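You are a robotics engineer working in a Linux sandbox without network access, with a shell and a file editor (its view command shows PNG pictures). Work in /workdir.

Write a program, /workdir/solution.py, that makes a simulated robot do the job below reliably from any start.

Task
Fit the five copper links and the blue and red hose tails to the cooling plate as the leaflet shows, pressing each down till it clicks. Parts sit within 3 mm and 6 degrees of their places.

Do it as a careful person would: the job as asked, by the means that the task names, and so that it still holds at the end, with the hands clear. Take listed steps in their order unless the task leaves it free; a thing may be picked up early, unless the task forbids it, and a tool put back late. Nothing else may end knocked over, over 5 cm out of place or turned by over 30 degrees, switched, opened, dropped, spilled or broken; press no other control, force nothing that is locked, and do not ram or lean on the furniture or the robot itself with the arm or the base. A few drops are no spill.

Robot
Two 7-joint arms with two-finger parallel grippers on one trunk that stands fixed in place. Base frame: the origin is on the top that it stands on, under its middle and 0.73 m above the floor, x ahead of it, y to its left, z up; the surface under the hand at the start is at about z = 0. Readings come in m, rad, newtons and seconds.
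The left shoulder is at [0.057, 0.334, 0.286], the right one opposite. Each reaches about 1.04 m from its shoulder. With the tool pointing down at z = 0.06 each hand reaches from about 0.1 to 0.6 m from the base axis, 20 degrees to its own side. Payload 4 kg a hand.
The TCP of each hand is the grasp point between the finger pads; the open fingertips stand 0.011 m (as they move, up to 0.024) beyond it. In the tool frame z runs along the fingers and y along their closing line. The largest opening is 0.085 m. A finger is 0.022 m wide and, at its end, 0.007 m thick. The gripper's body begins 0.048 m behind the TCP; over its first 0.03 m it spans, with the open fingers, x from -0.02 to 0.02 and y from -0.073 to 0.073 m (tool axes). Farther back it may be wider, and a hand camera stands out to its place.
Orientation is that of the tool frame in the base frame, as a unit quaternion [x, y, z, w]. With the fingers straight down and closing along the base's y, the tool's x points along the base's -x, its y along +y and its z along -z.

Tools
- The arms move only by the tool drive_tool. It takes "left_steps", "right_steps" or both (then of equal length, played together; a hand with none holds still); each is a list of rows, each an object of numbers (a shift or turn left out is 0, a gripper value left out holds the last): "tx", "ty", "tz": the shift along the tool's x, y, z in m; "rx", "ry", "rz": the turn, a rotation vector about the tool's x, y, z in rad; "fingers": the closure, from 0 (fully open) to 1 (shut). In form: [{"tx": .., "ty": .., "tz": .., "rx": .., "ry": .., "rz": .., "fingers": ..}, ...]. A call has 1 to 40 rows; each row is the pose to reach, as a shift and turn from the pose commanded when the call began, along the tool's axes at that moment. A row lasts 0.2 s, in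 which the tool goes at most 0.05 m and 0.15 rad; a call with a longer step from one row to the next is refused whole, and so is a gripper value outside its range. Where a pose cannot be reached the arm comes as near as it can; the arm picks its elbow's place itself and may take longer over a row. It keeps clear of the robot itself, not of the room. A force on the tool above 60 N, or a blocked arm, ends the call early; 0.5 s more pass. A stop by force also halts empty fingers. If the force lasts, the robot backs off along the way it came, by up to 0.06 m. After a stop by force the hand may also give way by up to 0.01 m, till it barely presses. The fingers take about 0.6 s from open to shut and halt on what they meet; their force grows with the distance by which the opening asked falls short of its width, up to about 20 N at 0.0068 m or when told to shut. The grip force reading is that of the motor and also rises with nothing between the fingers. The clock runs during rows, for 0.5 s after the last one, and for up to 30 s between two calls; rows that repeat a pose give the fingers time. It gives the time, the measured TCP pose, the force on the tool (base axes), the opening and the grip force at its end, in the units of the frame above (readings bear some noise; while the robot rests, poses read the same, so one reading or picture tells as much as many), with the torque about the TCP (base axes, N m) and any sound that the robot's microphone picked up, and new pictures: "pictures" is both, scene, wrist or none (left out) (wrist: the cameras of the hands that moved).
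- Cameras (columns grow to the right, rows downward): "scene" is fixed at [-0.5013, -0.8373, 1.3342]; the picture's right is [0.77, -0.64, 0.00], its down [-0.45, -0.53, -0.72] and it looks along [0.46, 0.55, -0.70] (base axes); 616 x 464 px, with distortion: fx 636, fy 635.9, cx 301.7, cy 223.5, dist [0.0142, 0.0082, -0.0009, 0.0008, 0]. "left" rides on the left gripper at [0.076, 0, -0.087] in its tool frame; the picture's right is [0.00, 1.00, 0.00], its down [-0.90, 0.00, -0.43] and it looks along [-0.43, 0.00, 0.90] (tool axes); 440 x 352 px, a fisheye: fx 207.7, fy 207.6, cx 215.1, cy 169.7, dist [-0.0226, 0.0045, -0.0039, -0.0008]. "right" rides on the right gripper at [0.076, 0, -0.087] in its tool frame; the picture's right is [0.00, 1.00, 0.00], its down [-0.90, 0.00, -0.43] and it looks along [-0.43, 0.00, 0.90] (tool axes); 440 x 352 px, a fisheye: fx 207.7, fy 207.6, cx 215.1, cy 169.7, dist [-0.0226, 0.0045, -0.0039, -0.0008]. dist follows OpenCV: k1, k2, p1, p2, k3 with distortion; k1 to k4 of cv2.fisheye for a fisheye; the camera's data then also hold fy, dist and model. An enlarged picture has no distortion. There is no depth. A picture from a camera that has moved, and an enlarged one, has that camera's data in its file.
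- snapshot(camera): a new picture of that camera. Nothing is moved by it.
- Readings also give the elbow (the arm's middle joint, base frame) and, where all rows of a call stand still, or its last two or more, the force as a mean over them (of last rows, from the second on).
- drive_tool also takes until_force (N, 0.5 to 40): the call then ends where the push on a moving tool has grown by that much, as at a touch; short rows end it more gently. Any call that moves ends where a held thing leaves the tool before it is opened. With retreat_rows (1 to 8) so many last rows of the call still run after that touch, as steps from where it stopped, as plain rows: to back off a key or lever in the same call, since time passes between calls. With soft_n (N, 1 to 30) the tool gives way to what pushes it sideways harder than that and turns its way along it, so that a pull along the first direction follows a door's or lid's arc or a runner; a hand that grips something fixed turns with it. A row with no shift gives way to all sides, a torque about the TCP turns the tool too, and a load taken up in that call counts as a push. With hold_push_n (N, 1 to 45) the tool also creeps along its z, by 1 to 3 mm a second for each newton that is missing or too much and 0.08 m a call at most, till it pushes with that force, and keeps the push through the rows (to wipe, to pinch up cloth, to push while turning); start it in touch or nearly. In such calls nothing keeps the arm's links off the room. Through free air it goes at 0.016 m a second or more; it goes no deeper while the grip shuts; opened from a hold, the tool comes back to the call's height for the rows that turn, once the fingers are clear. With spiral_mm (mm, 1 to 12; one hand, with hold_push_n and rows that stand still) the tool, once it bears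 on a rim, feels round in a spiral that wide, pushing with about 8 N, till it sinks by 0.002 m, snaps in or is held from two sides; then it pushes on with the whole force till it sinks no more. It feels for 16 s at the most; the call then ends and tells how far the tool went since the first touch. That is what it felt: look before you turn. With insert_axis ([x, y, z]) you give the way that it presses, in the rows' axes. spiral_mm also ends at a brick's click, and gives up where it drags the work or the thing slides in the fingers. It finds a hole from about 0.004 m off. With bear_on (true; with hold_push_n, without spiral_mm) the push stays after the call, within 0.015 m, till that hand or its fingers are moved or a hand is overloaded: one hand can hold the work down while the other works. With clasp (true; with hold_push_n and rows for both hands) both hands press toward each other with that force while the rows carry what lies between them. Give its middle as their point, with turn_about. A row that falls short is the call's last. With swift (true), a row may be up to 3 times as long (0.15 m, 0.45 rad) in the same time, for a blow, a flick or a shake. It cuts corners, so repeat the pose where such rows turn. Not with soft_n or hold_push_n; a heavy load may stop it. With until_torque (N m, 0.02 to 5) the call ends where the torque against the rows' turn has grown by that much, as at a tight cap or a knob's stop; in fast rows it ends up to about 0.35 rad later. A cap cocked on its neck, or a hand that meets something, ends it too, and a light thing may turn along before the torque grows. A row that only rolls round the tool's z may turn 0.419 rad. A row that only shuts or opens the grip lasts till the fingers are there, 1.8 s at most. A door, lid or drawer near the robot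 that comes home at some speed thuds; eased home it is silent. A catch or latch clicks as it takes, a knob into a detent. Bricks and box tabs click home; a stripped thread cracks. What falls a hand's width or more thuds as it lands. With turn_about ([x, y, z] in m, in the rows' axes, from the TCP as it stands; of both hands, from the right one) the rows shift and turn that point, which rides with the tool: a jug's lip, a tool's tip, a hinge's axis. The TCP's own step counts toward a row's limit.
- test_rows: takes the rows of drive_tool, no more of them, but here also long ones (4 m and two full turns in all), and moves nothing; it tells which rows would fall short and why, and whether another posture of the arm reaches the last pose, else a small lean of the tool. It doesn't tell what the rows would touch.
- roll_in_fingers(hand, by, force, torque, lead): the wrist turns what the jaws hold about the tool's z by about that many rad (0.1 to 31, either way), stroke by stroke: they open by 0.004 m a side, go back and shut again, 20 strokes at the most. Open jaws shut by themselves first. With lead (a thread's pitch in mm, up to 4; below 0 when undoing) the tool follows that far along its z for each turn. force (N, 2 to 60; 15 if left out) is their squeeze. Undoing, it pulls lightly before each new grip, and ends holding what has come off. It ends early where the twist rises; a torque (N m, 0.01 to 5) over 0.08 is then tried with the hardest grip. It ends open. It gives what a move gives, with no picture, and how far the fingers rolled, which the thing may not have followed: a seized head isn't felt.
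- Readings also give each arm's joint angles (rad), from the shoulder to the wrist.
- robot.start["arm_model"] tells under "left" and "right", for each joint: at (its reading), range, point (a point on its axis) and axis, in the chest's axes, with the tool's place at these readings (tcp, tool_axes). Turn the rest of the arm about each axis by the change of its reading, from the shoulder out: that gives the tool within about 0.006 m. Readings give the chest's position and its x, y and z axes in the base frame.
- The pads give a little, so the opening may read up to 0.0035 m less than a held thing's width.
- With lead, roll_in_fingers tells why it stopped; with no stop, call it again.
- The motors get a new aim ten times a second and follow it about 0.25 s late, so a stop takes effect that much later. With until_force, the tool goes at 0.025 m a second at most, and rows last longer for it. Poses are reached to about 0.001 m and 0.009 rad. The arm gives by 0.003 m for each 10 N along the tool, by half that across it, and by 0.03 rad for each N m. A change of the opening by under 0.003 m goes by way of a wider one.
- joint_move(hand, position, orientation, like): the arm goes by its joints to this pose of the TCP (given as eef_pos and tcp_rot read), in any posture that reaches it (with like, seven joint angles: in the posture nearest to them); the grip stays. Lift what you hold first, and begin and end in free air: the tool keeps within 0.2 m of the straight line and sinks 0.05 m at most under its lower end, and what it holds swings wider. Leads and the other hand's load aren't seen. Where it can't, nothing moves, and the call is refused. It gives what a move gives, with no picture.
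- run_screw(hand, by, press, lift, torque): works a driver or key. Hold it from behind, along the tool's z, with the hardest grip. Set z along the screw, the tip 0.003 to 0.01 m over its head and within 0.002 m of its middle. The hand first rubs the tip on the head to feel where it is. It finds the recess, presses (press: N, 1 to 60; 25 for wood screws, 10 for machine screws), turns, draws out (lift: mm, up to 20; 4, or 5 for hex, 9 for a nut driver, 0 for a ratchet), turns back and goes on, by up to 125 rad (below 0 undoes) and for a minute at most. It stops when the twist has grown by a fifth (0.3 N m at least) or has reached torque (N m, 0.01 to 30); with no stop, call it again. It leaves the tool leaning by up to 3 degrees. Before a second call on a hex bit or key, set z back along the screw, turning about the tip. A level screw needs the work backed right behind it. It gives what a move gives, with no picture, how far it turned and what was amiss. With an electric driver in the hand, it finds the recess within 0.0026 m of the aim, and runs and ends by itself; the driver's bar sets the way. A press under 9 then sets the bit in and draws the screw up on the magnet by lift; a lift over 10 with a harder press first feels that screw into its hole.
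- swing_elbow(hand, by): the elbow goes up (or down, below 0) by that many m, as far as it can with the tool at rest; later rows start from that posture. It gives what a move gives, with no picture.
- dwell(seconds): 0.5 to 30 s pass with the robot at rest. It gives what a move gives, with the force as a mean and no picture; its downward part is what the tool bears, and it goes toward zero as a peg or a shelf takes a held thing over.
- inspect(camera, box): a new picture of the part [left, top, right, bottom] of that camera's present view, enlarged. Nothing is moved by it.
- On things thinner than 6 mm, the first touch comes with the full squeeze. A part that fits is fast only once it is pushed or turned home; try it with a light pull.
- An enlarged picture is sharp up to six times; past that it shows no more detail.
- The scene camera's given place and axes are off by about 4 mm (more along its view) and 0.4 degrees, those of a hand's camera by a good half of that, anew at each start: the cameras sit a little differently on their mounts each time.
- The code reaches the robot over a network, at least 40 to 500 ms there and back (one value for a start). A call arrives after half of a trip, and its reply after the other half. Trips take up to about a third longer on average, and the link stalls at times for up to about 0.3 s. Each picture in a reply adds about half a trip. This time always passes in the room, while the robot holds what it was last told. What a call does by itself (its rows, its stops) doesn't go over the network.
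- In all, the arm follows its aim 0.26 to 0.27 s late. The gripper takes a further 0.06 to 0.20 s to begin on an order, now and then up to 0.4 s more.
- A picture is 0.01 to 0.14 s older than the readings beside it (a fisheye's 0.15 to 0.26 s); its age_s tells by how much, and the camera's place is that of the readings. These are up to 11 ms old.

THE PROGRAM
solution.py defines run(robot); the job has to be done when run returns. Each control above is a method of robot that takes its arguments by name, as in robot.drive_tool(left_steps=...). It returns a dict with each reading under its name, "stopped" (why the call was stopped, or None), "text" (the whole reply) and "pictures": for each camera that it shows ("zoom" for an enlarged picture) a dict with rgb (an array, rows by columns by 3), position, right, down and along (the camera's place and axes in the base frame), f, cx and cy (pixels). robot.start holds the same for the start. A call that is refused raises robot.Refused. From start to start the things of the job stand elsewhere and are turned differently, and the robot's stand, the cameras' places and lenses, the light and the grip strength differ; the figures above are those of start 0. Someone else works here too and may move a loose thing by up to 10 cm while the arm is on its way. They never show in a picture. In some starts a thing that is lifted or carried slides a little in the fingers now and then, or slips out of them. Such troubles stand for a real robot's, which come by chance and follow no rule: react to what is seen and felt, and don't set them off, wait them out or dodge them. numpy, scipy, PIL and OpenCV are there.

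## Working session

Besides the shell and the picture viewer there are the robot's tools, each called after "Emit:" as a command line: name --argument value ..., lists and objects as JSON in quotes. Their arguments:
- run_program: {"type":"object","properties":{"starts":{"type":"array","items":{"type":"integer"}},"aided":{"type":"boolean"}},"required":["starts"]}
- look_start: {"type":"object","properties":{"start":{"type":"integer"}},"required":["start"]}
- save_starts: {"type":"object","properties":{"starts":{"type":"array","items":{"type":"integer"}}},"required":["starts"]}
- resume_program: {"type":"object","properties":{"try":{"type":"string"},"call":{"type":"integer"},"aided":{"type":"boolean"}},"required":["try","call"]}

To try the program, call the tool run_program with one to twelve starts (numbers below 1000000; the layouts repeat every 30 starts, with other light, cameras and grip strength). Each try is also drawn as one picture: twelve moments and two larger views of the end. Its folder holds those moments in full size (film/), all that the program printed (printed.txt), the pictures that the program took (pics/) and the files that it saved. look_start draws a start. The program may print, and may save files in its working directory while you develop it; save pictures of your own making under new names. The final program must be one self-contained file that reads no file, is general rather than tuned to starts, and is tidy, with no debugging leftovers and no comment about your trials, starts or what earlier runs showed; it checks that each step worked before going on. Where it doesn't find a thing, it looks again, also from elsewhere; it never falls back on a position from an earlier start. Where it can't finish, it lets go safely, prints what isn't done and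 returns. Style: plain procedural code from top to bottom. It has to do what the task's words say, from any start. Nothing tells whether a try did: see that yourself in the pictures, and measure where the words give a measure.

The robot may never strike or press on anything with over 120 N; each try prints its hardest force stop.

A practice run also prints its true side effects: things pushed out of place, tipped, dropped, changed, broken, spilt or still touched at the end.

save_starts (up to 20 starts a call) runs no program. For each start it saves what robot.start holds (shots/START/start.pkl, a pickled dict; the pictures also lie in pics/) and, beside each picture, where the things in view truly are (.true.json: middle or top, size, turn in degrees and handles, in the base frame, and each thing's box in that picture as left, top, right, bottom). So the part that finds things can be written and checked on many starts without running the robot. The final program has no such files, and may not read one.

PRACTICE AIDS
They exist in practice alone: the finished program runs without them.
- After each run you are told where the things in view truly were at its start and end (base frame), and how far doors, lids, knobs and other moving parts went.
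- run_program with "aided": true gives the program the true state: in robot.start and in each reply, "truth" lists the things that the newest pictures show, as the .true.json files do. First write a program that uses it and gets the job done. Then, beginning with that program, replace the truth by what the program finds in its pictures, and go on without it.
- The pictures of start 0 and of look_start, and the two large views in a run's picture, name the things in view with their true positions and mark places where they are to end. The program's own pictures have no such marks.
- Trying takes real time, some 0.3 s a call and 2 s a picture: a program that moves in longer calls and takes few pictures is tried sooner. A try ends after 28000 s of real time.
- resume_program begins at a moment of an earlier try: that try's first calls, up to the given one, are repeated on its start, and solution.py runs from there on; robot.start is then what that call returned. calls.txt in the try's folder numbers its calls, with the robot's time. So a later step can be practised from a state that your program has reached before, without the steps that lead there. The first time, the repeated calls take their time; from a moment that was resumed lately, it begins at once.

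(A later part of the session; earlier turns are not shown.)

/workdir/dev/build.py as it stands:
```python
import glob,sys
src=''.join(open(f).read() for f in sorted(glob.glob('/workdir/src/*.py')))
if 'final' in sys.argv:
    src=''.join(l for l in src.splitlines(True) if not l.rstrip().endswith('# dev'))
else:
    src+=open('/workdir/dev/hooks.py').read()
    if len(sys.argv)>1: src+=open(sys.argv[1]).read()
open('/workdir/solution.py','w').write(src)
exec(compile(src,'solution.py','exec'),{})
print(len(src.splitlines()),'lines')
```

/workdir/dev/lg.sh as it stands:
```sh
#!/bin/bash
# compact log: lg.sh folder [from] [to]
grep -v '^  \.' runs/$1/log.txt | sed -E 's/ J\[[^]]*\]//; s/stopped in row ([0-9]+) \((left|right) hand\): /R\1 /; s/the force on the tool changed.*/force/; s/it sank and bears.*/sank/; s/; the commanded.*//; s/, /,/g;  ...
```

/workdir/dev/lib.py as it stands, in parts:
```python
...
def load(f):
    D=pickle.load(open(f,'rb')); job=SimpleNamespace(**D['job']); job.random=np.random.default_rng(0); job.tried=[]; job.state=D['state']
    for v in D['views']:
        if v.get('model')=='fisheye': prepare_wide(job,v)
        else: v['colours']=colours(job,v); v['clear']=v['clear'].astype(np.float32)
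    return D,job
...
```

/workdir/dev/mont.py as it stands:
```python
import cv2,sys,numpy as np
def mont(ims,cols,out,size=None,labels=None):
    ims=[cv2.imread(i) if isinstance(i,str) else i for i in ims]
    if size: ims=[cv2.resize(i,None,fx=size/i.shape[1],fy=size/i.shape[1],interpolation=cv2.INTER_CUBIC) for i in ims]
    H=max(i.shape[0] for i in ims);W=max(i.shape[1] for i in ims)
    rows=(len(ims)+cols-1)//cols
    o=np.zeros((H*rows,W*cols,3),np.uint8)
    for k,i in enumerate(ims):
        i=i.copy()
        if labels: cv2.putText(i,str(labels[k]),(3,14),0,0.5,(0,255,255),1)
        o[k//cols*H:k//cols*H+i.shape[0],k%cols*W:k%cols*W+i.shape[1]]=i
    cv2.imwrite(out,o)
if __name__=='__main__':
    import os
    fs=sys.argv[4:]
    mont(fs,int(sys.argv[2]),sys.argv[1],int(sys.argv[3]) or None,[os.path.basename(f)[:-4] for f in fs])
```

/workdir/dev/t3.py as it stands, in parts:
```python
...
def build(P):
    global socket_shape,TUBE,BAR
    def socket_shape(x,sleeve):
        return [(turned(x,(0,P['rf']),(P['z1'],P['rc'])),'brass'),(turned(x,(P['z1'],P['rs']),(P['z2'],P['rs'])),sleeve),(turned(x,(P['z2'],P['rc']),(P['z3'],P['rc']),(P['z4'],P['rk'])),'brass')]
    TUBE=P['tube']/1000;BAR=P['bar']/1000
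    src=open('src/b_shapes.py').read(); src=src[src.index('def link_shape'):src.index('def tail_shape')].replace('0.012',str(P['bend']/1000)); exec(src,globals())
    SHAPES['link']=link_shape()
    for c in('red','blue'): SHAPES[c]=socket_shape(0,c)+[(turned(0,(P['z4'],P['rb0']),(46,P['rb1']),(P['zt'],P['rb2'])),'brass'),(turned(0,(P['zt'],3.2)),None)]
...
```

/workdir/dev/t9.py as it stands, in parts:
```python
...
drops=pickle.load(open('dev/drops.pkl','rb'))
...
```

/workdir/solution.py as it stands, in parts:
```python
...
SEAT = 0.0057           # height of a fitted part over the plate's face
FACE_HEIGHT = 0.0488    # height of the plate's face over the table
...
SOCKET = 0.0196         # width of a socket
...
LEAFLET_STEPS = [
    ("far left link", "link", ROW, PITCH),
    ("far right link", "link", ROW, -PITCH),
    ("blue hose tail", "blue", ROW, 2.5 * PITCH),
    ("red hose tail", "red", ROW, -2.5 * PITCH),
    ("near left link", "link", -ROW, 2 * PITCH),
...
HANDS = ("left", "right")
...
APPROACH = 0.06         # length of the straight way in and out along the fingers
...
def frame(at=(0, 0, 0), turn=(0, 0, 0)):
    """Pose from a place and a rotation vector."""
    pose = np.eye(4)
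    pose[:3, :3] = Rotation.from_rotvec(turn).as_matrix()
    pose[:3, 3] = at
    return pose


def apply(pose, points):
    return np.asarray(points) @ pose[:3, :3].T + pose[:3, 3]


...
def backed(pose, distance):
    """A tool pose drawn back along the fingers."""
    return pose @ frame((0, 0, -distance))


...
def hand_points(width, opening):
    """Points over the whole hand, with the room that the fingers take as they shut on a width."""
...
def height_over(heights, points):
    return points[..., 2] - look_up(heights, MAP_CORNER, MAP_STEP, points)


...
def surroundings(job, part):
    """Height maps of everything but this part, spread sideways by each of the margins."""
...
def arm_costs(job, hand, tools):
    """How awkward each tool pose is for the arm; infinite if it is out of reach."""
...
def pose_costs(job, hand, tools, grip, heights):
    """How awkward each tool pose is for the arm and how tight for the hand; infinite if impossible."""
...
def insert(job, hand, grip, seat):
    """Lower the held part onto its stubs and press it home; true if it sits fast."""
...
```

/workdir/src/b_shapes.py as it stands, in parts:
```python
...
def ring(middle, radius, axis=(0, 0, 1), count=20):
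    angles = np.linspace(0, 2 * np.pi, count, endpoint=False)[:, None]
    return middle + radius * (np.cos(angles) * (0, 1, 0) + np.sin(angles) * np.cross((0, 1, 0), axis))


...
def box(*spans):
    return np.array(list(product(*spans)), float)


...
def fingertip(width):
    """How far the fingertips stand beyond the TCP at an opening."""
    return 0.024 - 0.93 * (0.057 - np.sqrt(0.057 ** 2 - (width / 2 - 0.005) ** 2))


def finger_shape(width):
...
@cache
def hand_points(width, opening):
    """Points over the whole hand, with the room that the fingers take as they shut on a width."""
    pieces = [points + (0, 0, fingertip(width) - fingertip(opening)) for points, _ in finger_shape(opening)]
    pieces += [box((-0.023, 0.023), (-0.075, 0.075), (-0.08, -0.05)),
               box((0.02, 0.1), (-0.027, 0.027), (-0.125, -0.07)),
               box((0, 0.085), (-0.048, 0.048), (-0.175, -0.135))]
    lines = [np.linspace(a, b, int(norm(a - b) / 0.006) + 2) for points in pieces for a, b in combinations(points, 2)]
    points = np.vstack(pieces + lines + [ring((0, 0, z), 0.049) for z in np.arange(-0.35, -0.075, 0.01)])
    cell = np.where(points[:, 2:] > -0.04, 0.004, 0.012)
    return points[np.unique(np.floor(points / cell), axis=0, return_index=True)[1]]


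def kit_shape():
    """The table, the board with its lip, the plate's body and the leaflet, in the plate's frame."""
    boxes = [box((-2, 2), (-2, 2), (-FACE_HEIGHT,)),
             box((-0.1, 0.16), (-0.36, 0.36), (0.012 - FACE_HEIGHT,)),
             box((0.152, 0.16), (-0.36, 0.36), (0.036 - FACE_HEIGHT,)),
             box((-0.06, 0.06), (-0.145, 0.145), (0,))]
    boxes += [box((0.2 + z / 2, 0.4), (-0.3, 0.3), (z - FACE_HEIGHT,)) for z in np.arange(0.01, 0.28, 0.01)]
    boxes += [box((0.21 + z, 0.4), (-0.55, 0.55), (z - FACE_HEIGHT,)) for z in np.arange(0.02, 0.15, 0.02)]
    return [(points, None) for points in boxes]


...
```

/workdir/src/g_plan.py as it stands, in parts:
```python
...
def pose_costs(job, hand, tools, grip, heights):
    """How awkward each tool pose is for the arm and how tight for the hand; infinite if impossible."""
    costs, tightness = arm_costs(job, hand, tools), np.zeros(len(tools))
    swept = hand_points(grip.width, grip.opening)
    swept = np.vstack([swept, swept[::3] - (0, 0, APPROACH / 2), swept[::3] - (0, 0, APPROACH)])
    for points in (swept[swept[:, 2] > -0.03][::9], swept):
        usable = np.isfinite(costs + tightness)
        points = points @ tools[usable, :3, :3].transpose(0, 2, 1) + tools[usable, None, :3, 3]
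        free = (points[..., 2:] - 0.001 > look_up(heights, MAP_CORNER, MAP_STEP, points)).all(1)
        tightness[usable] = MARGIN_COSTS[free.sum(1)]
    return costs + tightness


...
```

```bash
cd /workdir; cat > dev/t20.py <<'E'
import sys, time; sys.path.insert(0,'/workdir')
from solution import *
plate=frame((0.313,0.055,FACE_HEIGHT))
job=SimpleNamespace(plate=plate,loose=[],fitted=[],failures={h:[] for h in HANDS},shoulder={'left':np.array([.057,.334,.286]),'right':np.array([.057,-.334,.286])})
for _,kind,x,y in LEAFLET_STEPS[:6]:
    job.fitted.append(SimpleNamespace(kind=kind,pose=plate@frame((x,y,SEAT),(0,0,np.pi/2))))
h=surroundings(job,None)
tool=frame((0.4022,-0.1885,0.0334),Rotation.from_quat([-0.595,0.599,-0.381,-0.377]).as_rotvec())
grip=SimpleNamespace(width=SOCKET,opening=SOCKET+.02)
pts=hand_points(grip.width,grip.opening); print(len(pts),(pts[:,2]>-.04).sum())
for dx in (-.006,-.003,0,.003,.006):
  for dz in (0,.004):
    t=frame((dx,0,dz))@tool
    print(dx,dz,'cost',(pose_costs(job,'left',t[None],grip,h)-arm_costs(job,'left',t[None])).round(1),end=' | ')
    for back in (0,.03,.045,.06):
        p=apply(backed(t,back),pts)
        print(back,[(int((height_over(h[...,k],p)<.001).sum())) for k in range(6)],end=' ')
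    print()
E
export OMP_NUM_THREADS=1 OPENBLAS_NUM_THREADS=1; python3 dev/t20.py
```

```text
1679 674
-0.006 0 cost [inf] | 0 [7, 14, 17, 30, 41, 58] 0.03 [5, 10, 12, 21, 32, 45] 0.045 [5, 11, 13, 22, 37, 55] 0.06 [6, 11, 13, 22, 39, 55] 
-0.006 0.004 cost [inf] | 0 [6, 10, 12, 23, 32, 49] 0.03 [4, 7, 9, 17, 27, 42] 0.045 [5, 10, 11, 21, 33, 46] 0.06 [5, 9, 10, 19, 32, 49] 
-0.003 0 cost [inf] | 0 [3, 11, 16, 24, 37, 53] 0.03 [2, 7, 11, 15, 28, 41] 0.045 [2, 7, 9, 20, 34, 48] 0.06 [3, 9, 11, 18, 34, 49] 
-0.003 0.004 cost [inf] | 0 [3, 8, 11, 17, 29, 43] 0.03 [2, 5, 8, 11, 24, 37] 0.045 [1, 7, 9, 17, 30, 41] 0.06 [3, 7, 8, 16, 30, 40] 
0 0 cost [13.] | 0 [0, 8, 12, 20, 34, 55] 0.03 [0, 3, 6, 11, 25, 37] 0.045 [2, 3, 10, 15, 29, 43] 0.06 [2, 4, 11, 18, 30, 52] 
0 0.004 cost [13.] | 0 [0, 5, 8, 13, 26, 43] 0.03 [0, 2, 4, 8, 20, 32] 0.045 [1, 3, 9, 15, 24, 38] 0.06 [1, 4, 10, 15, 26, 44] 
0.003 0 cost [inf] | 0 [1, 4, 9, 17, 32, 52] 0.03 [0, 0, 3, 7, 19, 32] 0.045 [2, 4, 5, 13, 22, 38] 0.06 [1, 3, 6, 16, 26, 43] 
0.003 0.004 cost [13.] | 0 [0, 2, 6, 13, 23, 39] 0.03 [0, 0, 2, 5, 14, 29] 0.045 [2, 4, 5, 12, 21, 35] 0.06 [1, 3, 6, 14, 22, 38] 
0.006 0 cost [inf] | 0 [2, 5, 6, 14, 34, 53] 0.03 [0, 0, 0, 3, 14, 25] 0.045 [3, 5, 7, 8, 17, 32] 0.06 [1, 4, 6, 11, 27, 38] 
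0.006 0.004 cost [inf] | 0 [1, 3, 4, 10, 26, 38] 0.03 [0, 0, 0, 2, 11, 21] 0.045 [3, 4, 6, 7, 17, 27] 0.06 [1, 3, 5, 10, 25, 33] 
```

View /workdir/runs/031_start224/film.png

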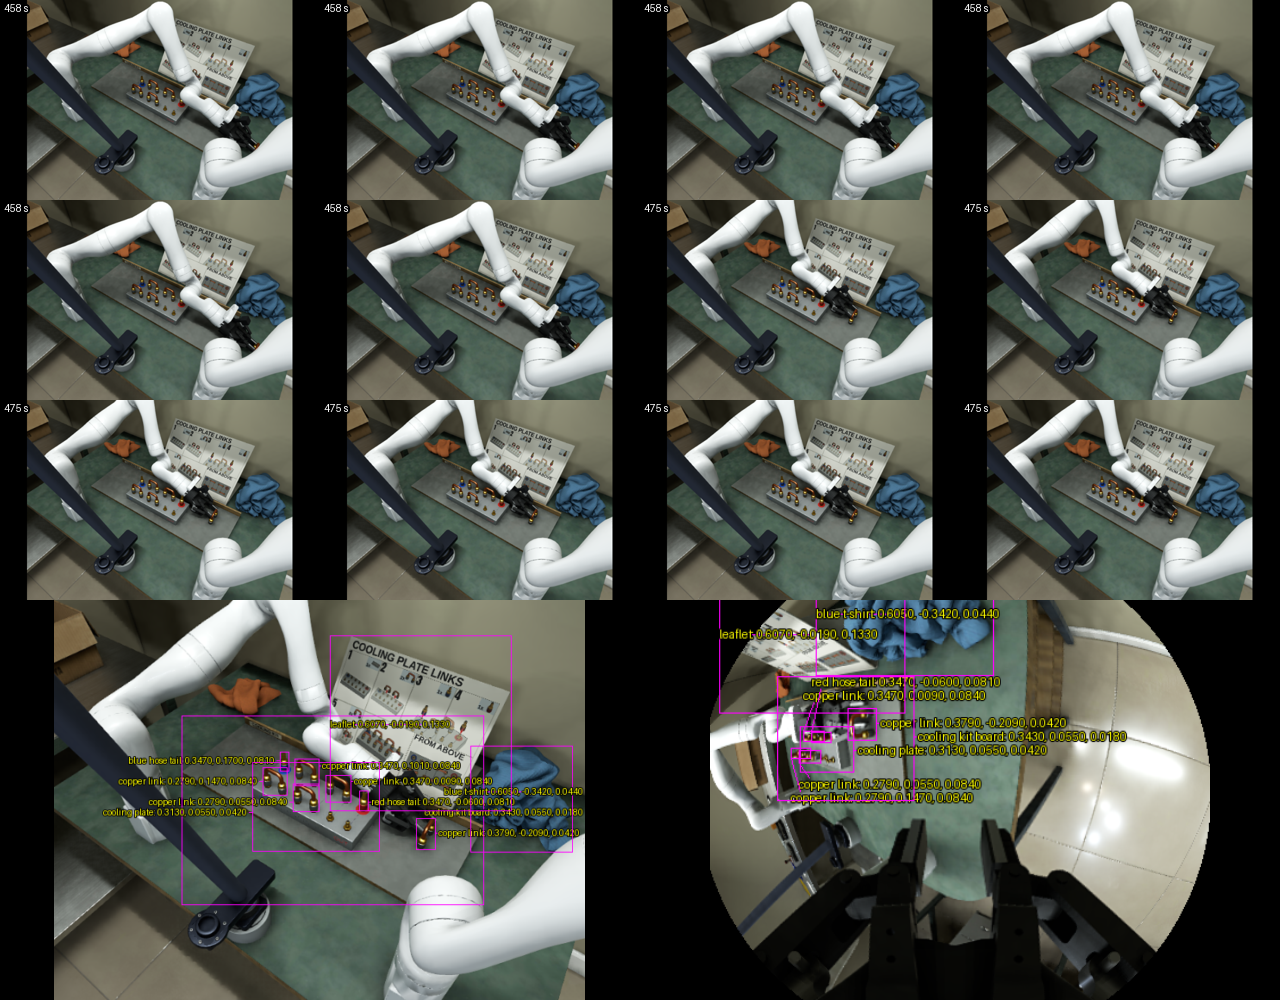

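```bash
cd /workdir && cp -r src src_v8 && cat dev/t14.py && grep -n "swept\[::3\]\|< 15" src/*.py; ls runs/024_start171 | head -30; nproc
```

```text
# chain of plans (ideal execution) for every loose, non-upright part in the dumps
exec(open('dev/lib.py').read())
from multiprocessing import Pool
def one(f):
    D,job=load(f); job.failures={h:[] for h in HANDS}; out=[]
    for p in list(job.loose):
        if tilt_of(p.pose)<.6: continue
        k=len(job.fitted); seats=[job.plate@frame((x,y,SEAT),(0,0,np.pi/2)) for _,kd,x,y in LEAFLET_STEPS[k:] if kd==p.kind]
        keep=job.loose; job.loose=[q for q in keep if q is p or q.kind!=p.kind]; o=[]
        for _ in range(6):
            P=best_plan(job,p.kind,seats[-1])
            if P is None: o.append('NONE'); break
            o.append(f"{'' if P.part is p else '*'}{P.aim}{P.cost:.1f}/{np.degrees(slant_of(P.grip)):.0f}")
            if P.aim=='seat' and P.part is p: break
            P.part.pose=P.place if P.aim!='lie' else P.place
        job.loose=keep; out.append(p.kind+' '+' '.join(o))
    return f,out
if __name__=='__main__':
    with Pool(2) as pool:
        for f,o in pool.imap(one,sorted(sum([glob.glob(a) for a in sys.argv[1:]],[]))):
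            if o: print(f[5:],*o,sep=' | ')
src/c_see.py:114:        if inside - outside < 15:
src/g_plan.py:128:    swept = np.vstack([swept, swept[::3] - (0, 0, APPROACH / 2), swept[::3] - (0, 0, APPROACH)])
src/h_job.py:136:        if costs.min(initial=np.inf) < 15:
057_survey.pkl
066_spot.pkl
071_before.pkl
078_held.pkl
090_before.pkl
099_held.pkl
111_before.pkl
121_held.pkl
132_before.pkl
140_held.pkl
152_before.pkl
161_held.pkl
173_before.pkl
211_survey.pkl
218_before.pkl
228_held.pkl
263_survey.pkl
268_before.pkl
281_held.pkl
calls.txt
film
film.png
log.txt
pics
printed.txt
solution.py
2
```

```bash
cd /workdir && cat dev/hooks.py; cat dev/sum.py; python3 dev/sum.py 'runs/024*'
```

```text
# ------------------------------------------------ dev hooks
import pickle, time, traceback
LOG = None
def dev_note(*a):
    global LOG
    if LOG is None: LOG = open('log.txt', 'w')
    print(*a, file=LOG, flush=True)
def mm(v, d=1): return np.round(np.asarray(v) * 1000, d).tolist()
def deg(v): return np.round(np.degrees(v), 1).tolist()
class DevRobot:
    def __init__(s, r): s.r = r; s.start = r.start; s.Refused = r.Refused; s.n = 0; s.truth = r.start.get('truth'); s.t = 0
    def __getattr__(s, name):
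        def call(**kw):
            s.n += 1
            h = kw.get('hand') or kw.get('camera') or ('left' if 'left_steps' in kw else 'right')
            try: r = getattr(s.r, name)(**kw)
            except s.Refused as e:
                dev_note(f'  ! {s.n} {name} {h} REFUSED {str(e)[:300]}'); raise
            if r.get('truth') is not None: s.truth = r['truth']
            o = {k: v for k, v in kw.items() if k in ('until_force', 'hold_push_n')}
            if h + '_eef_pos' in r and name != 'test_rows':
                s.t = r['time_s']
                dev_note(f"  {'!' if r['stopped'] or r.get('heard') else '.'} {s.n} t{r['time_s']:.0f} {name[:5]} {h[0]} n{len(kw.get(h + '_steps', []))} {o or ''} p{mm(r[h + '_eef_pos'])} w{r[h + '_grip_width']} F{r[h + '_wrist_force']} J{np.round(r[h + '_joint angles'], 1).tolist()} {r.get('heard') or ''} {(r['stopped'] or '')[:150]}")
            elif name == 'test_rows': dev_note(f"  {'!' if 'fall short' in r['text'] else '.'} {s.n} test {h[0]} {r['text'][:300]!r}")
            return r
        return call
def dev_truth(job, kind, pose):
    c = apply(pose, (0, 0, 0.0295 if kind == 'link' else 0.0265))
    T = [t for t in job.robot.truth or [] if (kind in t['name']) and ('link' in t['name'] or 'tail' in t['name'])]
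    if not T: return ''
    t = min(T, key=lambda t: norm(c - t['centre']))
    yaw = (np.degrees(np.arctan2(pose[1, 0], pose[0, 0])) - t['yaw'] + 90) % 180 - 90
    return f"| vs true {mm(c - t['centre'])} yaw {yaw if kind == 'link' else 0:.1f} tilt {deg(tilt_of(pose))}/{t['tilt']}"
def dev_dump(job, name, views, **kw):
    keep = {k: getattr(job, k) for k in ('gain', 'correction', 'plate', 'fitted', 'loose', 'shoulder', 'failures')}
    V = [{k: (v > 0.5 if k == 'clear' else v) for k, v in view.items() if k != 'colours'} for view in views]
    pickle.dump(dict(job=keep, views=V, truth=job.robot.truth, state={k: v for k, v in job.state.items() if k != 'pictures'}, **kw), open(f'{job.robot.n:03d}_{name}.pkl', 'wb'))
def dev_part(p): return f'{p.kind[0]}{mm(middle_of(p.pose), 0)}T{np.degrees(tilt_of(p.pose)):.0f}m{p.match:.2f}'.replace('.0,', ',').replace('.0]', ']').replace(' ', '')
def dev_survey(job, views, tag, **kw):
    new = [p for p in job.tried if any(p is q for q in job.loose)]
    dev_note(f'{tag.upper()} {job.robot.n} t{job.robot.t:.0f}', *map(dev_part, new), 'NOT', *[dev_part(p) for p in job.tried if p.match > 0.6 and not any(p is q for q in job.loose)])
    for p in new:
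        if tag == 'spot': dev_note('   ', dev_truth(job, p.kind, p.pose))
    job.tried = []
    dev_dump(job, tag, views, **kw)
def dev_fit(job, tag, kind, guess, pose, match, views):
    d = inv(guess) @ pose
    dev_note(f' {tag} {job.robot.n}', kind, np.round(match, 2), 'shift', mm(middle_of(d) - (0, 0, 0.03)), 'turn', deg(rotvec(d)), dev_truth(job, kind, pose))
    dev_dump(job, tag, views, kind=kind, guess=guess, pose=pose)
def dev_seat(job, hand, grip, seat):
    p = tool_pose(job, hand) @ inv(grip.pose)
    went = [l for l in job.state['text'].split('\n') if 'since the first' in l]
    dev_note(' seat off', mm((p - seat)[:3, 3]), deg(rotvec(p @ inv(seat))), job.state.get('heard'), went[0][-28:] if went else '')
def dev_plan(job, plan):
    if plan is None: return dev_note('PLAN none')
    g = plan.start @ plan.grip.pose
    dev_note(f'PLAN {job.robot.n} t{job.robot.t:.0f} {plan.part.kind} {mm(middle_of(plan.start), 0)} T{np.degrees(tilt_of(plan.start)):.0f} {plan.hand} {plan.aim} {mm(plan.place[:3, 3], 0)} cost {plan.cost:.1f} slant {np.degrees(slant_of(plan.grip)):.0f} lean {180 - np.degrees(tilt_of(g)):.0f} tw {wrist_of(job, plan.hand, g)[2]:.1f}/{wrist_of(job, plan.hand, plan.place @ plan.grip.pose)[2]:.1f} w{plan.grip.width*1000:.0f}/{plan.grip.opening*1000:.0f}')
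# one-line-per-run digest of logs: sum.py 'runs/014*'
import glob,re,sys
for d in sorted(sum([glob.glob(a) for a in sys.argv[1:]],[])):
    o=[]
    for l in open(d+'/log.txt'):
        m=re.match(r'PLAN (\d+) t\d+ (\w+) \[.*?\] T(\d+) (\w+) (\w+) .* cost ([\d.]+)',l)
        if m: o.append(f" {m[1]}:{m[2][0]}"+(f"T{m[3]}" if int(m[3])>25 else '')+('' if m[5]=='seat' else '-'+m[5])+(f"c{float(m[6]):.0f}" if float(m[6])>6 else ''))
        elif l.startswith('PLAN none'): o.append(' NONE')
        elif l.startswith('seated'): o.append('+')
        elif l.startswith('set down'): o.append('_')
        elif l.startswith('lost'): o.append('!lost')
        elif l.startswith('SURVEY'): o.append(' S')
        elif l.startswith('SPOT'): o.append('o' if re.match(r'SPOT \d+ t\d+ NOT',l) else 'O')
        elif l.startswith(' heldbad'): o.append('?')
        elif l.startswith(' seat off') and 'snap' not in l: o.append('x')
        elif 'REFUSED' in l: o.append('R')
        elif 'fall short' in l: o.append('F')
        elif l.startswith('CHAOS'): o.append('#')
        elif l.startswith('PLATE') and max(map(abs,eval(re.findall(r'\[[^]]*\]',l)[1])))>.9: o.append(' P'+re.findall(r'\[[^]]*\]',l)[1].replace(' ',''))
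    print(d[5:],''.join(o))
024_start163  S 56:l+ 73:l+ 92:b+ 113:r+ 132:l+ 153:l+ 173:l+
024_start164  S 57:l+ 74:l+ 95:b+ 116:r+ 136:l+ S 183:l+ 206:lT97-standc11_ 227:l+
024_start165  S 54:l+ 71:l+ 89:b+ 108:r+ 128:l+ 147:l+ 167:lT97-lie_ 186:lT98-stand_ 211:l+
024_start166  SO 62:l+ 79:l+ 99:bT91-lie_ 118:bT91-standc6_ 140:b+ 162:r+ 182:l+ 201:l+ 221:l+
024_start167  S 57:l+ 74:l+ 94:b+ 115:r+ 135:l+ 155:l+ 177:lT97-liec8_ 200:lT105-lie_ 219:lT98-stand_ 242:l+
024_start168  S 55:l+ 73:l+ 92:b+ 113:r+ 134:l+ 152:l+ 171:lT98-liec7_ 190:lT98-standc6?_ 210:l+
024_start169  S 55:l+ 73:l+ 93:b+ 113:r+ 133:l+ 152:l+ 173:lc8+
024_start170  SO 65:l+ 83:l+ 105:b+ 126:r+ 146:l+ 167:l+ 187:l+
024_start171  SO 66:l+ 84:l+ 105:b+ 127:r+ 146:l+ 167:l!lost S 211:l+ S 263:l+
024_start224  S 55:l+ 72:l+ 93:b+ 114:r+ 134:l+ 153:l+ 174:lT98-lie_ 193:lT98-stand_ 217:l+
```

```bash
cd /workdir && bash dev/lg.sh 024_start164 | sed -n '/^PLAN 136/,$p' | cut -c1-210; echo; bash dev/lg.sh 024_start168 | sed -n '/^PLAN 171/,$p' | cut -c1-210; echo; bash dev/lg.sh 024_start171 | sed -n '/^PLAN 167/,$p' | cut -c1-210; grep -h "^PLAN" runs/01[6-8]*/log.txt runs/02[24]*/log.txt | awk '{for(i=1;i<=NF;i++) if($i=="cost" && $(i+1)>8) print}' | cut -c1-150
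```

```text
PLAN 136 t300 link [190,242,31] T0 left seat [279,147,54] cost 2.3 slant 28 lean 28 tw -1.6/-1.1 w9/29
 before 142 link [0.97] shift [0.8,0.4,-1] turn [-0.1,-0.1,0.9] | [0.1,-0.2,-0.7] yaw -0.4 tilt 0.2/0
 held 149 link [0.95 0.95] shift [0.4,-0.7,0.5] turn [-2,-0.3,0.3] | [0.4,-0.8,0.7] yaw 0.3 tilt 2.1/1
  ! 152 t337 drive l n5 {'hp': 10} p[281,146.9,112.4] w0.0126 F[0.2,0.1,1.1] snap R5 sank
 seat off [1.6,-0,0.7] [-0,-1.2,0.1] snap : [-0.0008,0.0002,-0.0012]
  ! 153 t338 drive l n7 {'uf': 4} p[281,146.9,112.4] w0.0126 F[-0.2,0,-0.2]  R3 force
seated
PLATE [0.89 0.86 0.86 0.85] [0.2,0.5,-0] [-0,0,-0]
SURVEY 183 t386 l[476,330,36]T23m0.94 l[164,-61,8]T97m0.93 NOT
PLAN 183 t386 link [476,330,36] T23 left seat [279,55,54] cost 3.3 slant 21 lean 1 tw 0.7/-0.9 w9/29
 before 190 link [0.92] shift [-1.2,0.4,0.9] turn [1,0.5,-1] | [0.4,-0.3,-0.2] yaw 0.5 tilt 23.7/24
 held 200 link [0.97 0.94] shift [-0.6,-5.8,1.3] turn [-14.1,0.1,0.2] | [0.5,-0.5,0.3] yaw 0.7 tilt 13.9/14
  ! 203 t436 drive l n5 {'hp': 10} p[279,55.5,111.9] w0.0097 F[-0.6,0.6,-0.3] snap R5 sank
 seat off [0.3,0.5,-0] [0.1,-0.4,0] snap : [-0.0003,0.0004,-0.0009]
  ! 204 t438 drive l n8 {'uf': 4} p[279,55.5,111.9] w0.0097 F[-0.5,-0.1,-0.8]  R3 force
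seated
PLAN 206 t441 link [164,-61,8] T97 left stand [300,-410,-0] cost 10.8 slant 65 lean 33 tw -1.1/-0.5 w20/40
 before 212 link [0.98] shift [0.1,0.6,-1.5] turn [-0.1,0.3,-1.4] | [1.6,0.6,-0.6] yaw 0.9 tilt 97.4/98
 held 222 link [0.92 0.93] shift [0.1,-0.6,2.4] turn [-0.2,0,0.2] | [-0.3,-1,-0.1] yaw -0.7 tilt 0.1/1
  ! 225 t482 drive l n21 {'uf': 2.5} p[322.5,-388.7,24.3] w0.0186 F[-0.5,0.3,-1.9]  R6 force
set down
PLAN 227 t486 link [300,-410,32] T0 right seat [279,-37,54] cost 1.2 slant 15 lean 15 tw 0.2/0.5 w9/29
 before 233 link [0.98] shift [0.8,0.5,-1.9] turn [-0.1,-0.5,-0.1] | [0.4,-0.7,-0] yaw 0.4 tilt 0.5/0
 held 242 link [0.98 0.96] shift [0.9,-0.4,0.5] turn [-0.5,-0.3,-0.4] | [0.7,0.4,0.7] yaw -0.2 tilt 0.6/1
  ! 245 t524 drive r n5 {'hp': 10} p[279.2,-36.2,112.8] w0.0096 F[0.4,1.1,-0.5] snap R5 sank
 seat off [0.6,1.2,0.8] [0.3,-0.5,-0.3] snap h: [0.0006,0.0009,-0.0179]
  ! 246 t525 drive r n8 {'uf': 4} p[279.2,-36.2,112.8] w0.0096 F[-0.1,0.8,0.1]  R3 force
seated

PLAN 171 t394 link [114,177,8] T98 right lie [320,260,25] cost 6.7 slant 115 lean 17 tw 1.6/0.4 w20/40
 before 177 link [0.88] shift [1.6,-0.2,0.9] turn [0.1,-0.6,-1] | [-0.3,0.2,-1.2] yaw -0.3 tilt 97.9/98
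 held 185 link [0.92 0.94] shift [-0,-0.3,-0.8] turn [-0.2,-0.2,0.6] | [0.1,-0.3,0.4] yaw -0.3 tilt 97.5/98
  ! 188 t439 drive r n22 {'uf': 2.5} p[297,270.1,42.9] w0.0187 F[0.7,-0.8,-0.7]  R8 force
set down
PLAN 190 t443 link [320,291,21] T98 left stand [320,450,-0] cost 6.5 slant 57 lean 41 tw 1.1/2.1 w20/40
 before 196 link [0.94] shift [-0.9,0,-0.6] turn [0,0,-0.2] | [0.3,-0.3,0.2] yaw 0.1 tilt 97.9/98
 heldbad 205 link [0.71 0.01] shift [-0,-0,-0] turn [-0,-0,-0] | [0.2,0.2,-1.8] yaw -0.6 tilt 0.3/1
  ! 208 t501 drive l n21 {'uf': 2.5} p[343.5,430.5,24.5] w0.0186 F[0.2,0.7,0.6]  R8 force
set down
PLAN 210 t505 link [320,449,28] T0 left seat [229,-86,54] cost 0.5 slant 0 lean 0 tw -0.4/-0.4 w9/29
 before 215 link [0.97] shift [-0.3,1.3,-0.2] turn [-0.1,1.3,0.4] | [0.2,1.2,-2.5] yaw -0.4 tilt 1.3/0
 held 224 link [0.97 0.95] shift [1.7,0.2,1.3] turn [0.1,-0.4,0.3] | [0.3,0.2,0.9] yaw 0.4 tilt 0.7/1
  ! 227 t546 drive l n5 {'hp': 10} p[228.9,-84.9,112] w0.0093 F[0.5,0.7,-0.6] snap R5 sank
 seat off [0.1,-0.3,0.5] [-0.2,-0.2,-0.2] snap h: [0.0001,0.0006,-0.0009]
  ! 228 t548 drive l n8 {'uf': 4} p[228.9,-84.9,112] w0.0093 F[-0.7,0.7,-1.5]  R4 force
seated

PLAN 167 t376 link [231,-367,43] T0 right seat [278,-94,54] cost 1.9 slant 28 lean 28 tw 0.0/0.5 w9/29
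 before 173 link [0.97] shift [0.2,-0.1,-0.7] turn [-0.1,-0.2,-0.7] | [-0.4,1.1,-0.1] yaw 0.6 tilt 0.2/0
  ! 178 t399 drive r n10  p[241,-309.2,102] w0.0 F[-0.3,0,0.2]  R3 the held thing left the tool
lost
PLATE [0.86 0.81 0.84 0.85] [0.1,0,-0] [-0,0,0.1]
SURVEY 211 t458 l[237,-315,43]T0m0.93 l[209,-6,37]T16m0.93 NOT
PLAN 211 t458 link [237,-315,43] T0 right seat [278,-94,54] cost 1.8 slant 28 lean 28 tw 0.0/0.5 w9/29
 before 218 link [0.97] shift [-0.1,-0.4,-0.3] turn [-0.1,-0.3,0.4] | [-0.7,0.6,-0] yaw -0.1 tilt 0.3/0
 held 228 link [0.98 0.95] shift [-1.4,0.7,-4] turn [1.3,3.5,0.1] | [-1.1,-0.7,-0.6] yaw 0.0 tilt 3.5/2
  ! 231 t502 drive r n5 {'hp': 10} p[279,-94,115.5] w0.0099 F[0.3,0.6,0.8] snap R5 sank
 seat off [0.2,-2,-0.9] [-0.8,0.7,0.5] snap : [0.0001,-0.0018,-0.0186]
  ! 232 t504 drive r n8 {'uf': 4} p[279,-94,115.5] w0.0099 F[0.2,-0.3,-0.7]  R3 force
seated
PLATE [0.9  0.86 0.88 0.85] [0.2,0.3,-0] [-0,0,0]
SURVEY 263 t560 l[209,-5,36]T18m0.95 NOT
PLAN 263 t560 link [209,-5,36] T18 right seat [278,-186,54] cost 3.1 slant 28 lean 26 tw 0.6/-2.0 w9/29
 before 268 link [0.95] shift [-1.6,0.3,-0.4] turn [-0.6,-1.5,-2.5] | [0.1,-0.2,-1.3] yaw 0.2 tilt 16.8/16
 held 281 link [0.95 0.94] shift [-1.9,-16.8,-7.1] turn [-27.7,-0,0.1] | [0.3,0.4,0.5] yaw 0.3 tilt 27.7/28
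  ! 284 t613 drive r n5 {'hp': 10} p[278.8,-188.4,125.1] w0.01 F[2.2,0.5,0] snap R5 sank
 seat off [1.1,-0.2,1.1] [-0.1,-0.5,-0] snap ch: [0.0001,0.0003,-0.001]
  ! 285 t614 drive r n7 {'uf': 4} p[278.8,-188.4,125.1] w0.01 F[0.4,0.1,-0.3]  R3 force
seated
PLAN 245 t657 link [319.0, 210.0, 21.0] T98 left stand [260.0, 190.0, 12.0] cost 10.9 slant 65 lean 33 tw -1.1/-2.5 w20/40
PLAN 171 t368 link [191.0, 334.0, 37.0] T16 right seat [279.0, -37.0, 54.0] cost 8.4 slant 31 lean 24 tw -0.8/0.8 w9/29
PLAN 194 t486 red [452.0, -212.0, 20.0] T94 right lie [334.0, 265.0, 22.0] cost 11.6 slant 90 lean 6 tw -0.2/-0.0 w52/57
PLAN 306 t608 link [130.0, -156.0, 12.0] T100 left lie [320.0, 200.0, 25.0] cost 8.6 slant 115 lean 18 tw 1.2/-0.9 w20/40
PLAN 138 t320 blue [169.0, -305.0, 7.0] T90 left lie [380.0, 160.0, 22.0] cost 16.4 slant 103 lean 12 tw 1.0/-1.0 w20/29
PLAN 105 t241 link [333.0, -21.0, 46.0] T56 right stand [240.0, -190.0, 12.0] cost 8.7 slant 57 lean 35 tw 1.8/2.4 w20/40
PLAN 265 t668 link [159.0, 52.0, 7.0] T98 right stand [300.0, -230.0, 12.0] cost 10.7 slant 65 lean 33 tw 1.0/2.4 w20/40
PLAN 169 t363 link [191.0, 335.0, 37.0] T15 right seat [279.0, -36.0, 54.0] cost 8.6 slant 31 lean 23 tw -0.8/0.8 w9/29
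PLAN 206 t441 link [164.0, -61.0, 8.0] T97 left stand [300.0, -410.0, -0.0] cost 10.8 slant 65 lean 33 tw -1.1/-0.5 w20/40
PLAN 173 t363 link [191.0, 334.0, 37.0] T15 right seat [279.0, -37.0, 54.0] cost 8.4 slant 31 lean 23 tw -0.8/0.8 w9/29
```

```bash
cd /workdir && export OMP_NUM_THREADS=1 OPENBLAS_NUM_THREADS=1 && cat dev/lib.py | head -30 && ls runs/02[0247]*/*survey.pkl runs/01[6789]*/*survey.pkl | wc -l && (time python3 dev/t14.py 'runs/017*/0*survey.pkl' 'runs/020*/*survey.pkl' 'runs/022*/*survey.pkl' 'runs/024*/*survey.pkl' > /tmp/t14_v8.txt) 2>&1 | tail -4; wc -l /tmp/t14_v8.txt
```

```text
import glob,pickle,sys,time
for f in sorted(glob.glob('/workdir/src/*.py')): exec(compile(open(f).read(),f,'exec'))
sys.path.insert(0,'/workdir/dev')
from mont import mont
np.set_printoptions(precision=4,suppress=True,linewidth=160)
def dataset(f,cal=True):
    D=pickle.load(open(f,'rb'))
    for d in D['data']: d['pic']['hand']=d['hand']
    job=SimpleNamespace(correction={h:np.eye(4) for h in HANDS})
    sv=[d['pic'] for d in D['data'] if d['tag']=='survey']
    job.gain={h:white_balance([v for v in sv if v['hand']==h]) for h in HANDS}
    for v in sv: prepare_wide(job,v)
    job.plate=find_plate(job,sv); job.rough=job.plate
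    job.ok=calibrate(job,[d['pic'] for d in D['data'] if d['tag']=='plate'])
    return D,job,sv
def true_pose(t):
    """pose from a truth entry; lean direction unknown for leaning parts -> upright guess"""
    kind='link' if 'link' in t['name'] else t['name'].split()[0]
    yaw=np.radians(t['yaw']); tilt=np.radians(t['tilt'])
    R=frame(turn=(0,0,yaw))
    if t['tilt']>60: R=R@frame(turn=(-tilt,0,0))
    h=0.0295 if kind=='link' else 0.0265
    return kind,frame(t['centre'])@R@frame((0,0,-h))
def centre(kind,pose): return apply(pose,(0,0,0.0295 if kind=='link' else 0.0265))
def is_part(t): return 'link' in t['name'] or 'tail' in t['name']
def describe(kind,pose,t):
    yaw=np.degrees(np.arctan2(pose[1,0],pose[0,0])); tilt=np.degrees(np.arccos(np.clip(pose[2,2],-1,1)))
    return f"d{((centre(kind,pose)-t['centre'])*1000).round(1)} yaw {((yaw-t['yaw']+90)%180-90):5.1f} tilt {tilt:5.1f}/{t['tilt']}"
def overlay(job,view,shape):
    im=np.ascontiguousarray(view['rgb'][...,::-1]).copy()
142

real	4m0.722s
user	4m55.382s
sys	2m40.144s
52 /tmp/t14_v8.txt
```

```bash
cd /workdir && export OMP_NUM_THREADS=1 OPENBLAS_NUM_THREADS=1 && python3 - <<'E'
import re
p='src/b_shapes.py'; s=open(p).read()
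old=s[s.index('@cache\ndef hand_points'):s.index('def kit_shape')]
new='''@cache
def hand_points(width, opening, stroke=0):
    """Points over the whole hand, with the room it takes as it shuts on a width and draws back by a stroke."""
    pieces = [points + (0, 0, fingertip(width) - fingertip(opening)) for points, _ in finger_shape(opening)]
    pieces += [box((-0.023, 0.023), (-0.075, 0.075), (-0.08, -0.05)),
               box((0.02, 0.1), (-0.027, 0.027), (-0.125, -0.07)),
               box((0, 0.085), (-0.048, 0.048), (-0.175, -0.135))]
    lines = [np.linspace(a, b, int(norm(a - b) / 0.006) + 2) for points in pieces for a, b in combinations(points, 2)]
    points = np.vstack(pieces + lines + [ring((0, 0, z), 0.049) for z in np.arange(-0.35, -0.075, 0.01)])
    points = np.vstack([points - (0, 0, back) for back in np.arange(0, stroke + 0.001, 0.01)])
    cell = np.where(points[:, 2:] > -0.04, 0.004, 0.012)
    return points[np.unique(np.floor(points / cell), axis=0, return_index=True)[1]]


'''
open(p,'w').write(s.replace(old,new))
p='src/g_plan.py'; s=open(p).read()
old='''    swept = hand_points(grip.width, grip.opening)
    swept = np.vstack([swept, swept[::3] - (0, 0, APPROACH / 2), swept[::3] - (0, 0, APPROACH)])
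'''
assert old in s
open(p,'w').write(s.replace(old,'    swept = hand_points(grip.width, grip.opening, APPROACH)\n'))
p='src/h_job.py'; s=open(p).read()
open(p,'w').write(s.replace('costs.min(initial=np.inf) < 15','costs.min(initial=np.inf) < 12'))
E
python3 dev/build.py final && sed -i 's/pts=hand_points(grip.width,grip.opening); print(len(pts)/pts=hand_points(grip.width,grip.opening); print(len(hand_points(grip.width,grip.opening,APPROACH)),len(pts)/' dev/t20.py && python3 dev/t20.py | cut -c1-40 && cp solution_final_v8.py solution.py && (time python3 dev/t14.py 'runs/017*/0*survey.pkl' 'runs/020*/*survey.pkl' 'runs/022*/*survey.pkl' 'runs/024*/*survey.pkl' > /tmp/t14_v9.txt) 2>&1 | tail -4; diff /tmp/t14_v8.txt /tmp/t14_v9.txt
```

```text
1281 lines
3026 1679 674
-0.006 0 cost [inf] | 0 [7, 14, 17, 30, 
-0.006 0.004 cost [inf] | 0 [6, 10, 12, 
-0.003 0 cost [inf] | 0 [3, 11, 16, 24, 
-0.003 0.004 cost [inf] | 0 [3, 8, 11, 1
0 0 cost [inf] | 0 [0, 8, 12, 20, 34, 55
0 0.004 cost [inf] | 0 [0, 5, 8, 13, 26,
0.003 0 cost [inf] | 0 [1, 4, 9, 17, 32,
0.003 0.004 cost [inf] | 0 [0, 2, 6, 13,
0.006 0 cost [inf] | 0 [2, 5, 6, 14, 34,
0.006 0.004 cost [inf] | 0 [1, 3, 4, 10,

real	2m55.635s
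user	4m31.229s
sys	0m57.012s
30,34c30,34
< 020_start26/438_survey.pkl | link stand10.2/57 seat0.3/0 | link lie3.8/80 stand4.2/57 seat0.3/0
< 020_start26/502_survey.pkl | link stand5.7/57 seat1.3/0 | link stand9.5/57 seat0.3/0
< 020_start26/544_survey.pkl | link stand6.0/65 seat1.3/0 | link stand10.2/57 seat0.3/0
< 020_start26/608_survey.pkl | link lie3.9/115 stand3.5/57 seat0.3/0
< 020_start26/718_survey.pkl | link stand3.7/57 seat0.3/0
---
> 020_start26/438_survey.pkl | link stand10.6/57 seat0.3/0 | link lie3.8/80 stand4.6/57 seat0.3/0
> 020_start26/502_survey.pkl | link stand5.7/57 seat1.3/0 | link stand9.9/57 seat0.3/0
> 020_start26/544_survey.pkl | link stand6.0/65 seat1.3/0 | link stand10.6/57 seat0.3/0
> 020_start26/608_survey.pkl | link lie3.9/115 stand3.9/57 seat0.3/0
> 020_start26/718_survey.pkl | link stand4.1/57 seat0.3/0
```

```bash
cd /workdir; cat dev/t9.py
```

```text
# planner coverage on simulated drops: t9.py [step] [only-list file]
exec(open('dev/lib.py').read())
import os,collections
from multiprocessing import Pool
drops=pickle.load(open('dev/drops.pkl','rb'))
def scene(i):
    n,kind,pose=drops[i]
    job=SimpleNamespace(plate=frame(((.3125,.2625)[i%2],(.055,.005,-.045,-.095)[i//2%4],FACE_HEIGHT)),failures={h:[] for h in HANDS},random=np.random.default_rng(0),
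        shoulder={'left':np.array([.06,.33,.286]),'right':np.array([.06,-.33,.286])})
    seats=[job.plate@frame((x,y,SEAT),(0,0,np.pi/2)) for _,_,x,y in LEAFLET_STEPS]
    job.fitted=[SimpleNamespace(kind=LEAFLET_STEPS[k][1],pose=seats[k]) for k in range(n)]
    job.loose=[SimpleNamespace(kind=kind,pose=plumbed(job.plate@pose))]
    return job,kind,seats[n]
def one(i):
    job,kind,seat=scene(i); t0=time.time(); P=best_plan(job,kind,seat); p=job.loose[0]
    return i,len(job.fitted),kind,(middle_of(drops[i][2])*1000).round().astype(int).tolist(),round(np.degrees(tilt_of(p.pose))),(P.aim,round(float(P.cost),1),round(P.grip.width*1000),round(np.degrees(slant_of(P.grip)))) if P else None,round(time.time()-t0,1)
if __name__=='__main__':
    idx=eval(sys.argv[1]) if len(sys.argv)>1 else range(0,len(drops),2)
    with Pool(2) as pool: R=pool.map(one,idx,2)
    pickle.dump(R,open('dev/t9.pkl','wb'))
    print(collections.Counter((r[2]=='link','none' if r[5] is None else '>13' if r[5][1]>13 else '>8' if r[5][1]>8 else 'ok') for r in R),'time',np.mean([r[6] for r in R]),max(r[6] for r in R))
    for r in R:
        if r[5] is None or r[5][1]>13: print(*r)
```

```bash
cd /workdir && export OMP_NUM_THREADS=1 OPENBLAS_NUM_THREADS=1 && python3 -c "import pickle;print(len(pickle.load(open('dev/drops.pkl','rb'))))" && (timeout 1500 python3 dev/t9.py > /tmp/t9_v9.txt 2>&1; cp dev/t9.pkl /tmp/t9_v9.pkl; mv src src_v9; cp -r src_v8 src; timeout 1500 python3 dev/t9.py > /tmp/t9_v8.txt 2>&1; cp dev/t9.pkl /tmp/t9_v8.pkl; rm -r src; cp -r src_v9 src); head -1 /tmp/t9_v8.txt /tmp/t9_v9.txt; diff <(cut -d')' -f1 /tmp/t9_v8.txt | sed 's/None .*/None/' | tail -n +2) <(cut -d')' -f1 /tmp/t9_v9.txt | sed 's/None .*/None/'| tail -n +2)
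```

```text
395
Still running in the background as job /tmp/bash_jobs.1000/99de55f22d7f (pid 8412).
```

```bash
cat /tmp/bash_jobs.1000/99de55f22d7f/stdout /tmp/bash_jobs.1000/99de55f22d7f/stderr; cd /workdir; diff -r src src_v9 && echo same; diff -r src src_v8 | head -30; cat /tmp/t9_v9.txt
```

```text
395
==> /tmp/t9_v8.txt <==
Counter({(True, 'ok'): 87, (True, '>8'): 43, (False, 'ok'): 43, (False, '>8'): 12, (True, '>13'): 9, (False, '>13'): 3, (False, 'none'): 1}) time 3.0752525252525245 14.8

==> /tmp/t9_v9.txt <==
Counter({(True, 'ok'): 87, (True, '>8'): 43, (False, 'ok'): 42, (False, '>8'): 13, (True, '>13'): 9, (False, '>13'): 3, (False, 'none'): 1}) time 5.24040404040404 22.0
same
diff -r src/b_shapes.py src_v8/b_shapes.py
78,79c78,79
< def hand_points(width, opening, stroke=0):
<     """Points over the whole hand, with the room it takes as it shuts on a width and draws back by a stroke."""
---
> def hand_points(width, opening):
>     """Points over the whole hand, with the room that the fingers take as they shut on a width."""
86d85
<     points = np.vstack([points - (0, 0, back) for back in np.arange(0, stroke + 0.001, 0.01)])
diff -r src/g_plan.py src_v8/g_plan.py
127c127,128
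<     swept = hand_points(grip.width, grip.opening, APPROACH)
---
>     swept = hand_points(grip.width, grip.opening)
>     swept = np.vstack([swept, swept[::3] - (0, 0, APPROACH / 2), swept[::3] - (0, 0, APPROACH)])
diff -r src/h_job.py src_v8/h_job.py
136c136
<         if costs.min(initial=np.inf) < 12:
---
>         if costs.min(initial=np.inf) < 15:
Counter({(True, 'ok'): 87, (True, '>8'): 43, (False, 'ok'): 42, (False, '>8'): 13, (True, '>13'): 9, (False, '>13'): 3, (False, 'none'): 1}) time 5.24040404040404 22.0
26 0 link [-10, 25, 9] 95 ('lie', 20.0, 20, 82) 4.6
92 1 link [11, -24, 9] 95 ('lie', 22.4, 20, 86) 4.2
156 2 blue [142, 19, -28] 94 None 2.2
178 3 red [-23, -162, -28] 94 ('lie', 22.1, 20, 93) 3.6
184 3 red [135, 160, -28] 94 ('lie', 19.4, 10, 65) 3.8
220 3 red [82, -50, -28] 94 ('lie', 17.9, 10, 65) 2.8
300 5 link [10, -16, 36] 58 ('lie', 15.0, 9, 90) 3.2
304 5 link [-9, 23, 9] 95 ('lie', 20.4, 20, 81) 4.4
328 5 link [-71, 62, -10] 109 ('lie', 17.1, 9, 100) 6.0
338 5 link [-68, -55, -10] 100 ('lie', 13.7, 20, 107) 12.3
354 6 link [13, -94, 33] 58 ('lie', 13.8, 20, 73) 4.7
366 6 link [-97, -133, -33] 89 ('lie', 25.6, 9, 73) 3.3
374 6 link [-8, -85, 9] 95 ('lie', 13.2, 66, 96) 5.7
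```

```bash
cd /workdir && python3 dev/build.py final && cp solution.py solution_final_v9.py && awk 'length>120' solution.py | wc -l && grep -n -i "dev\b\|debug\|truth\|open(" solution.py
```

```text
1281 lines
0
```

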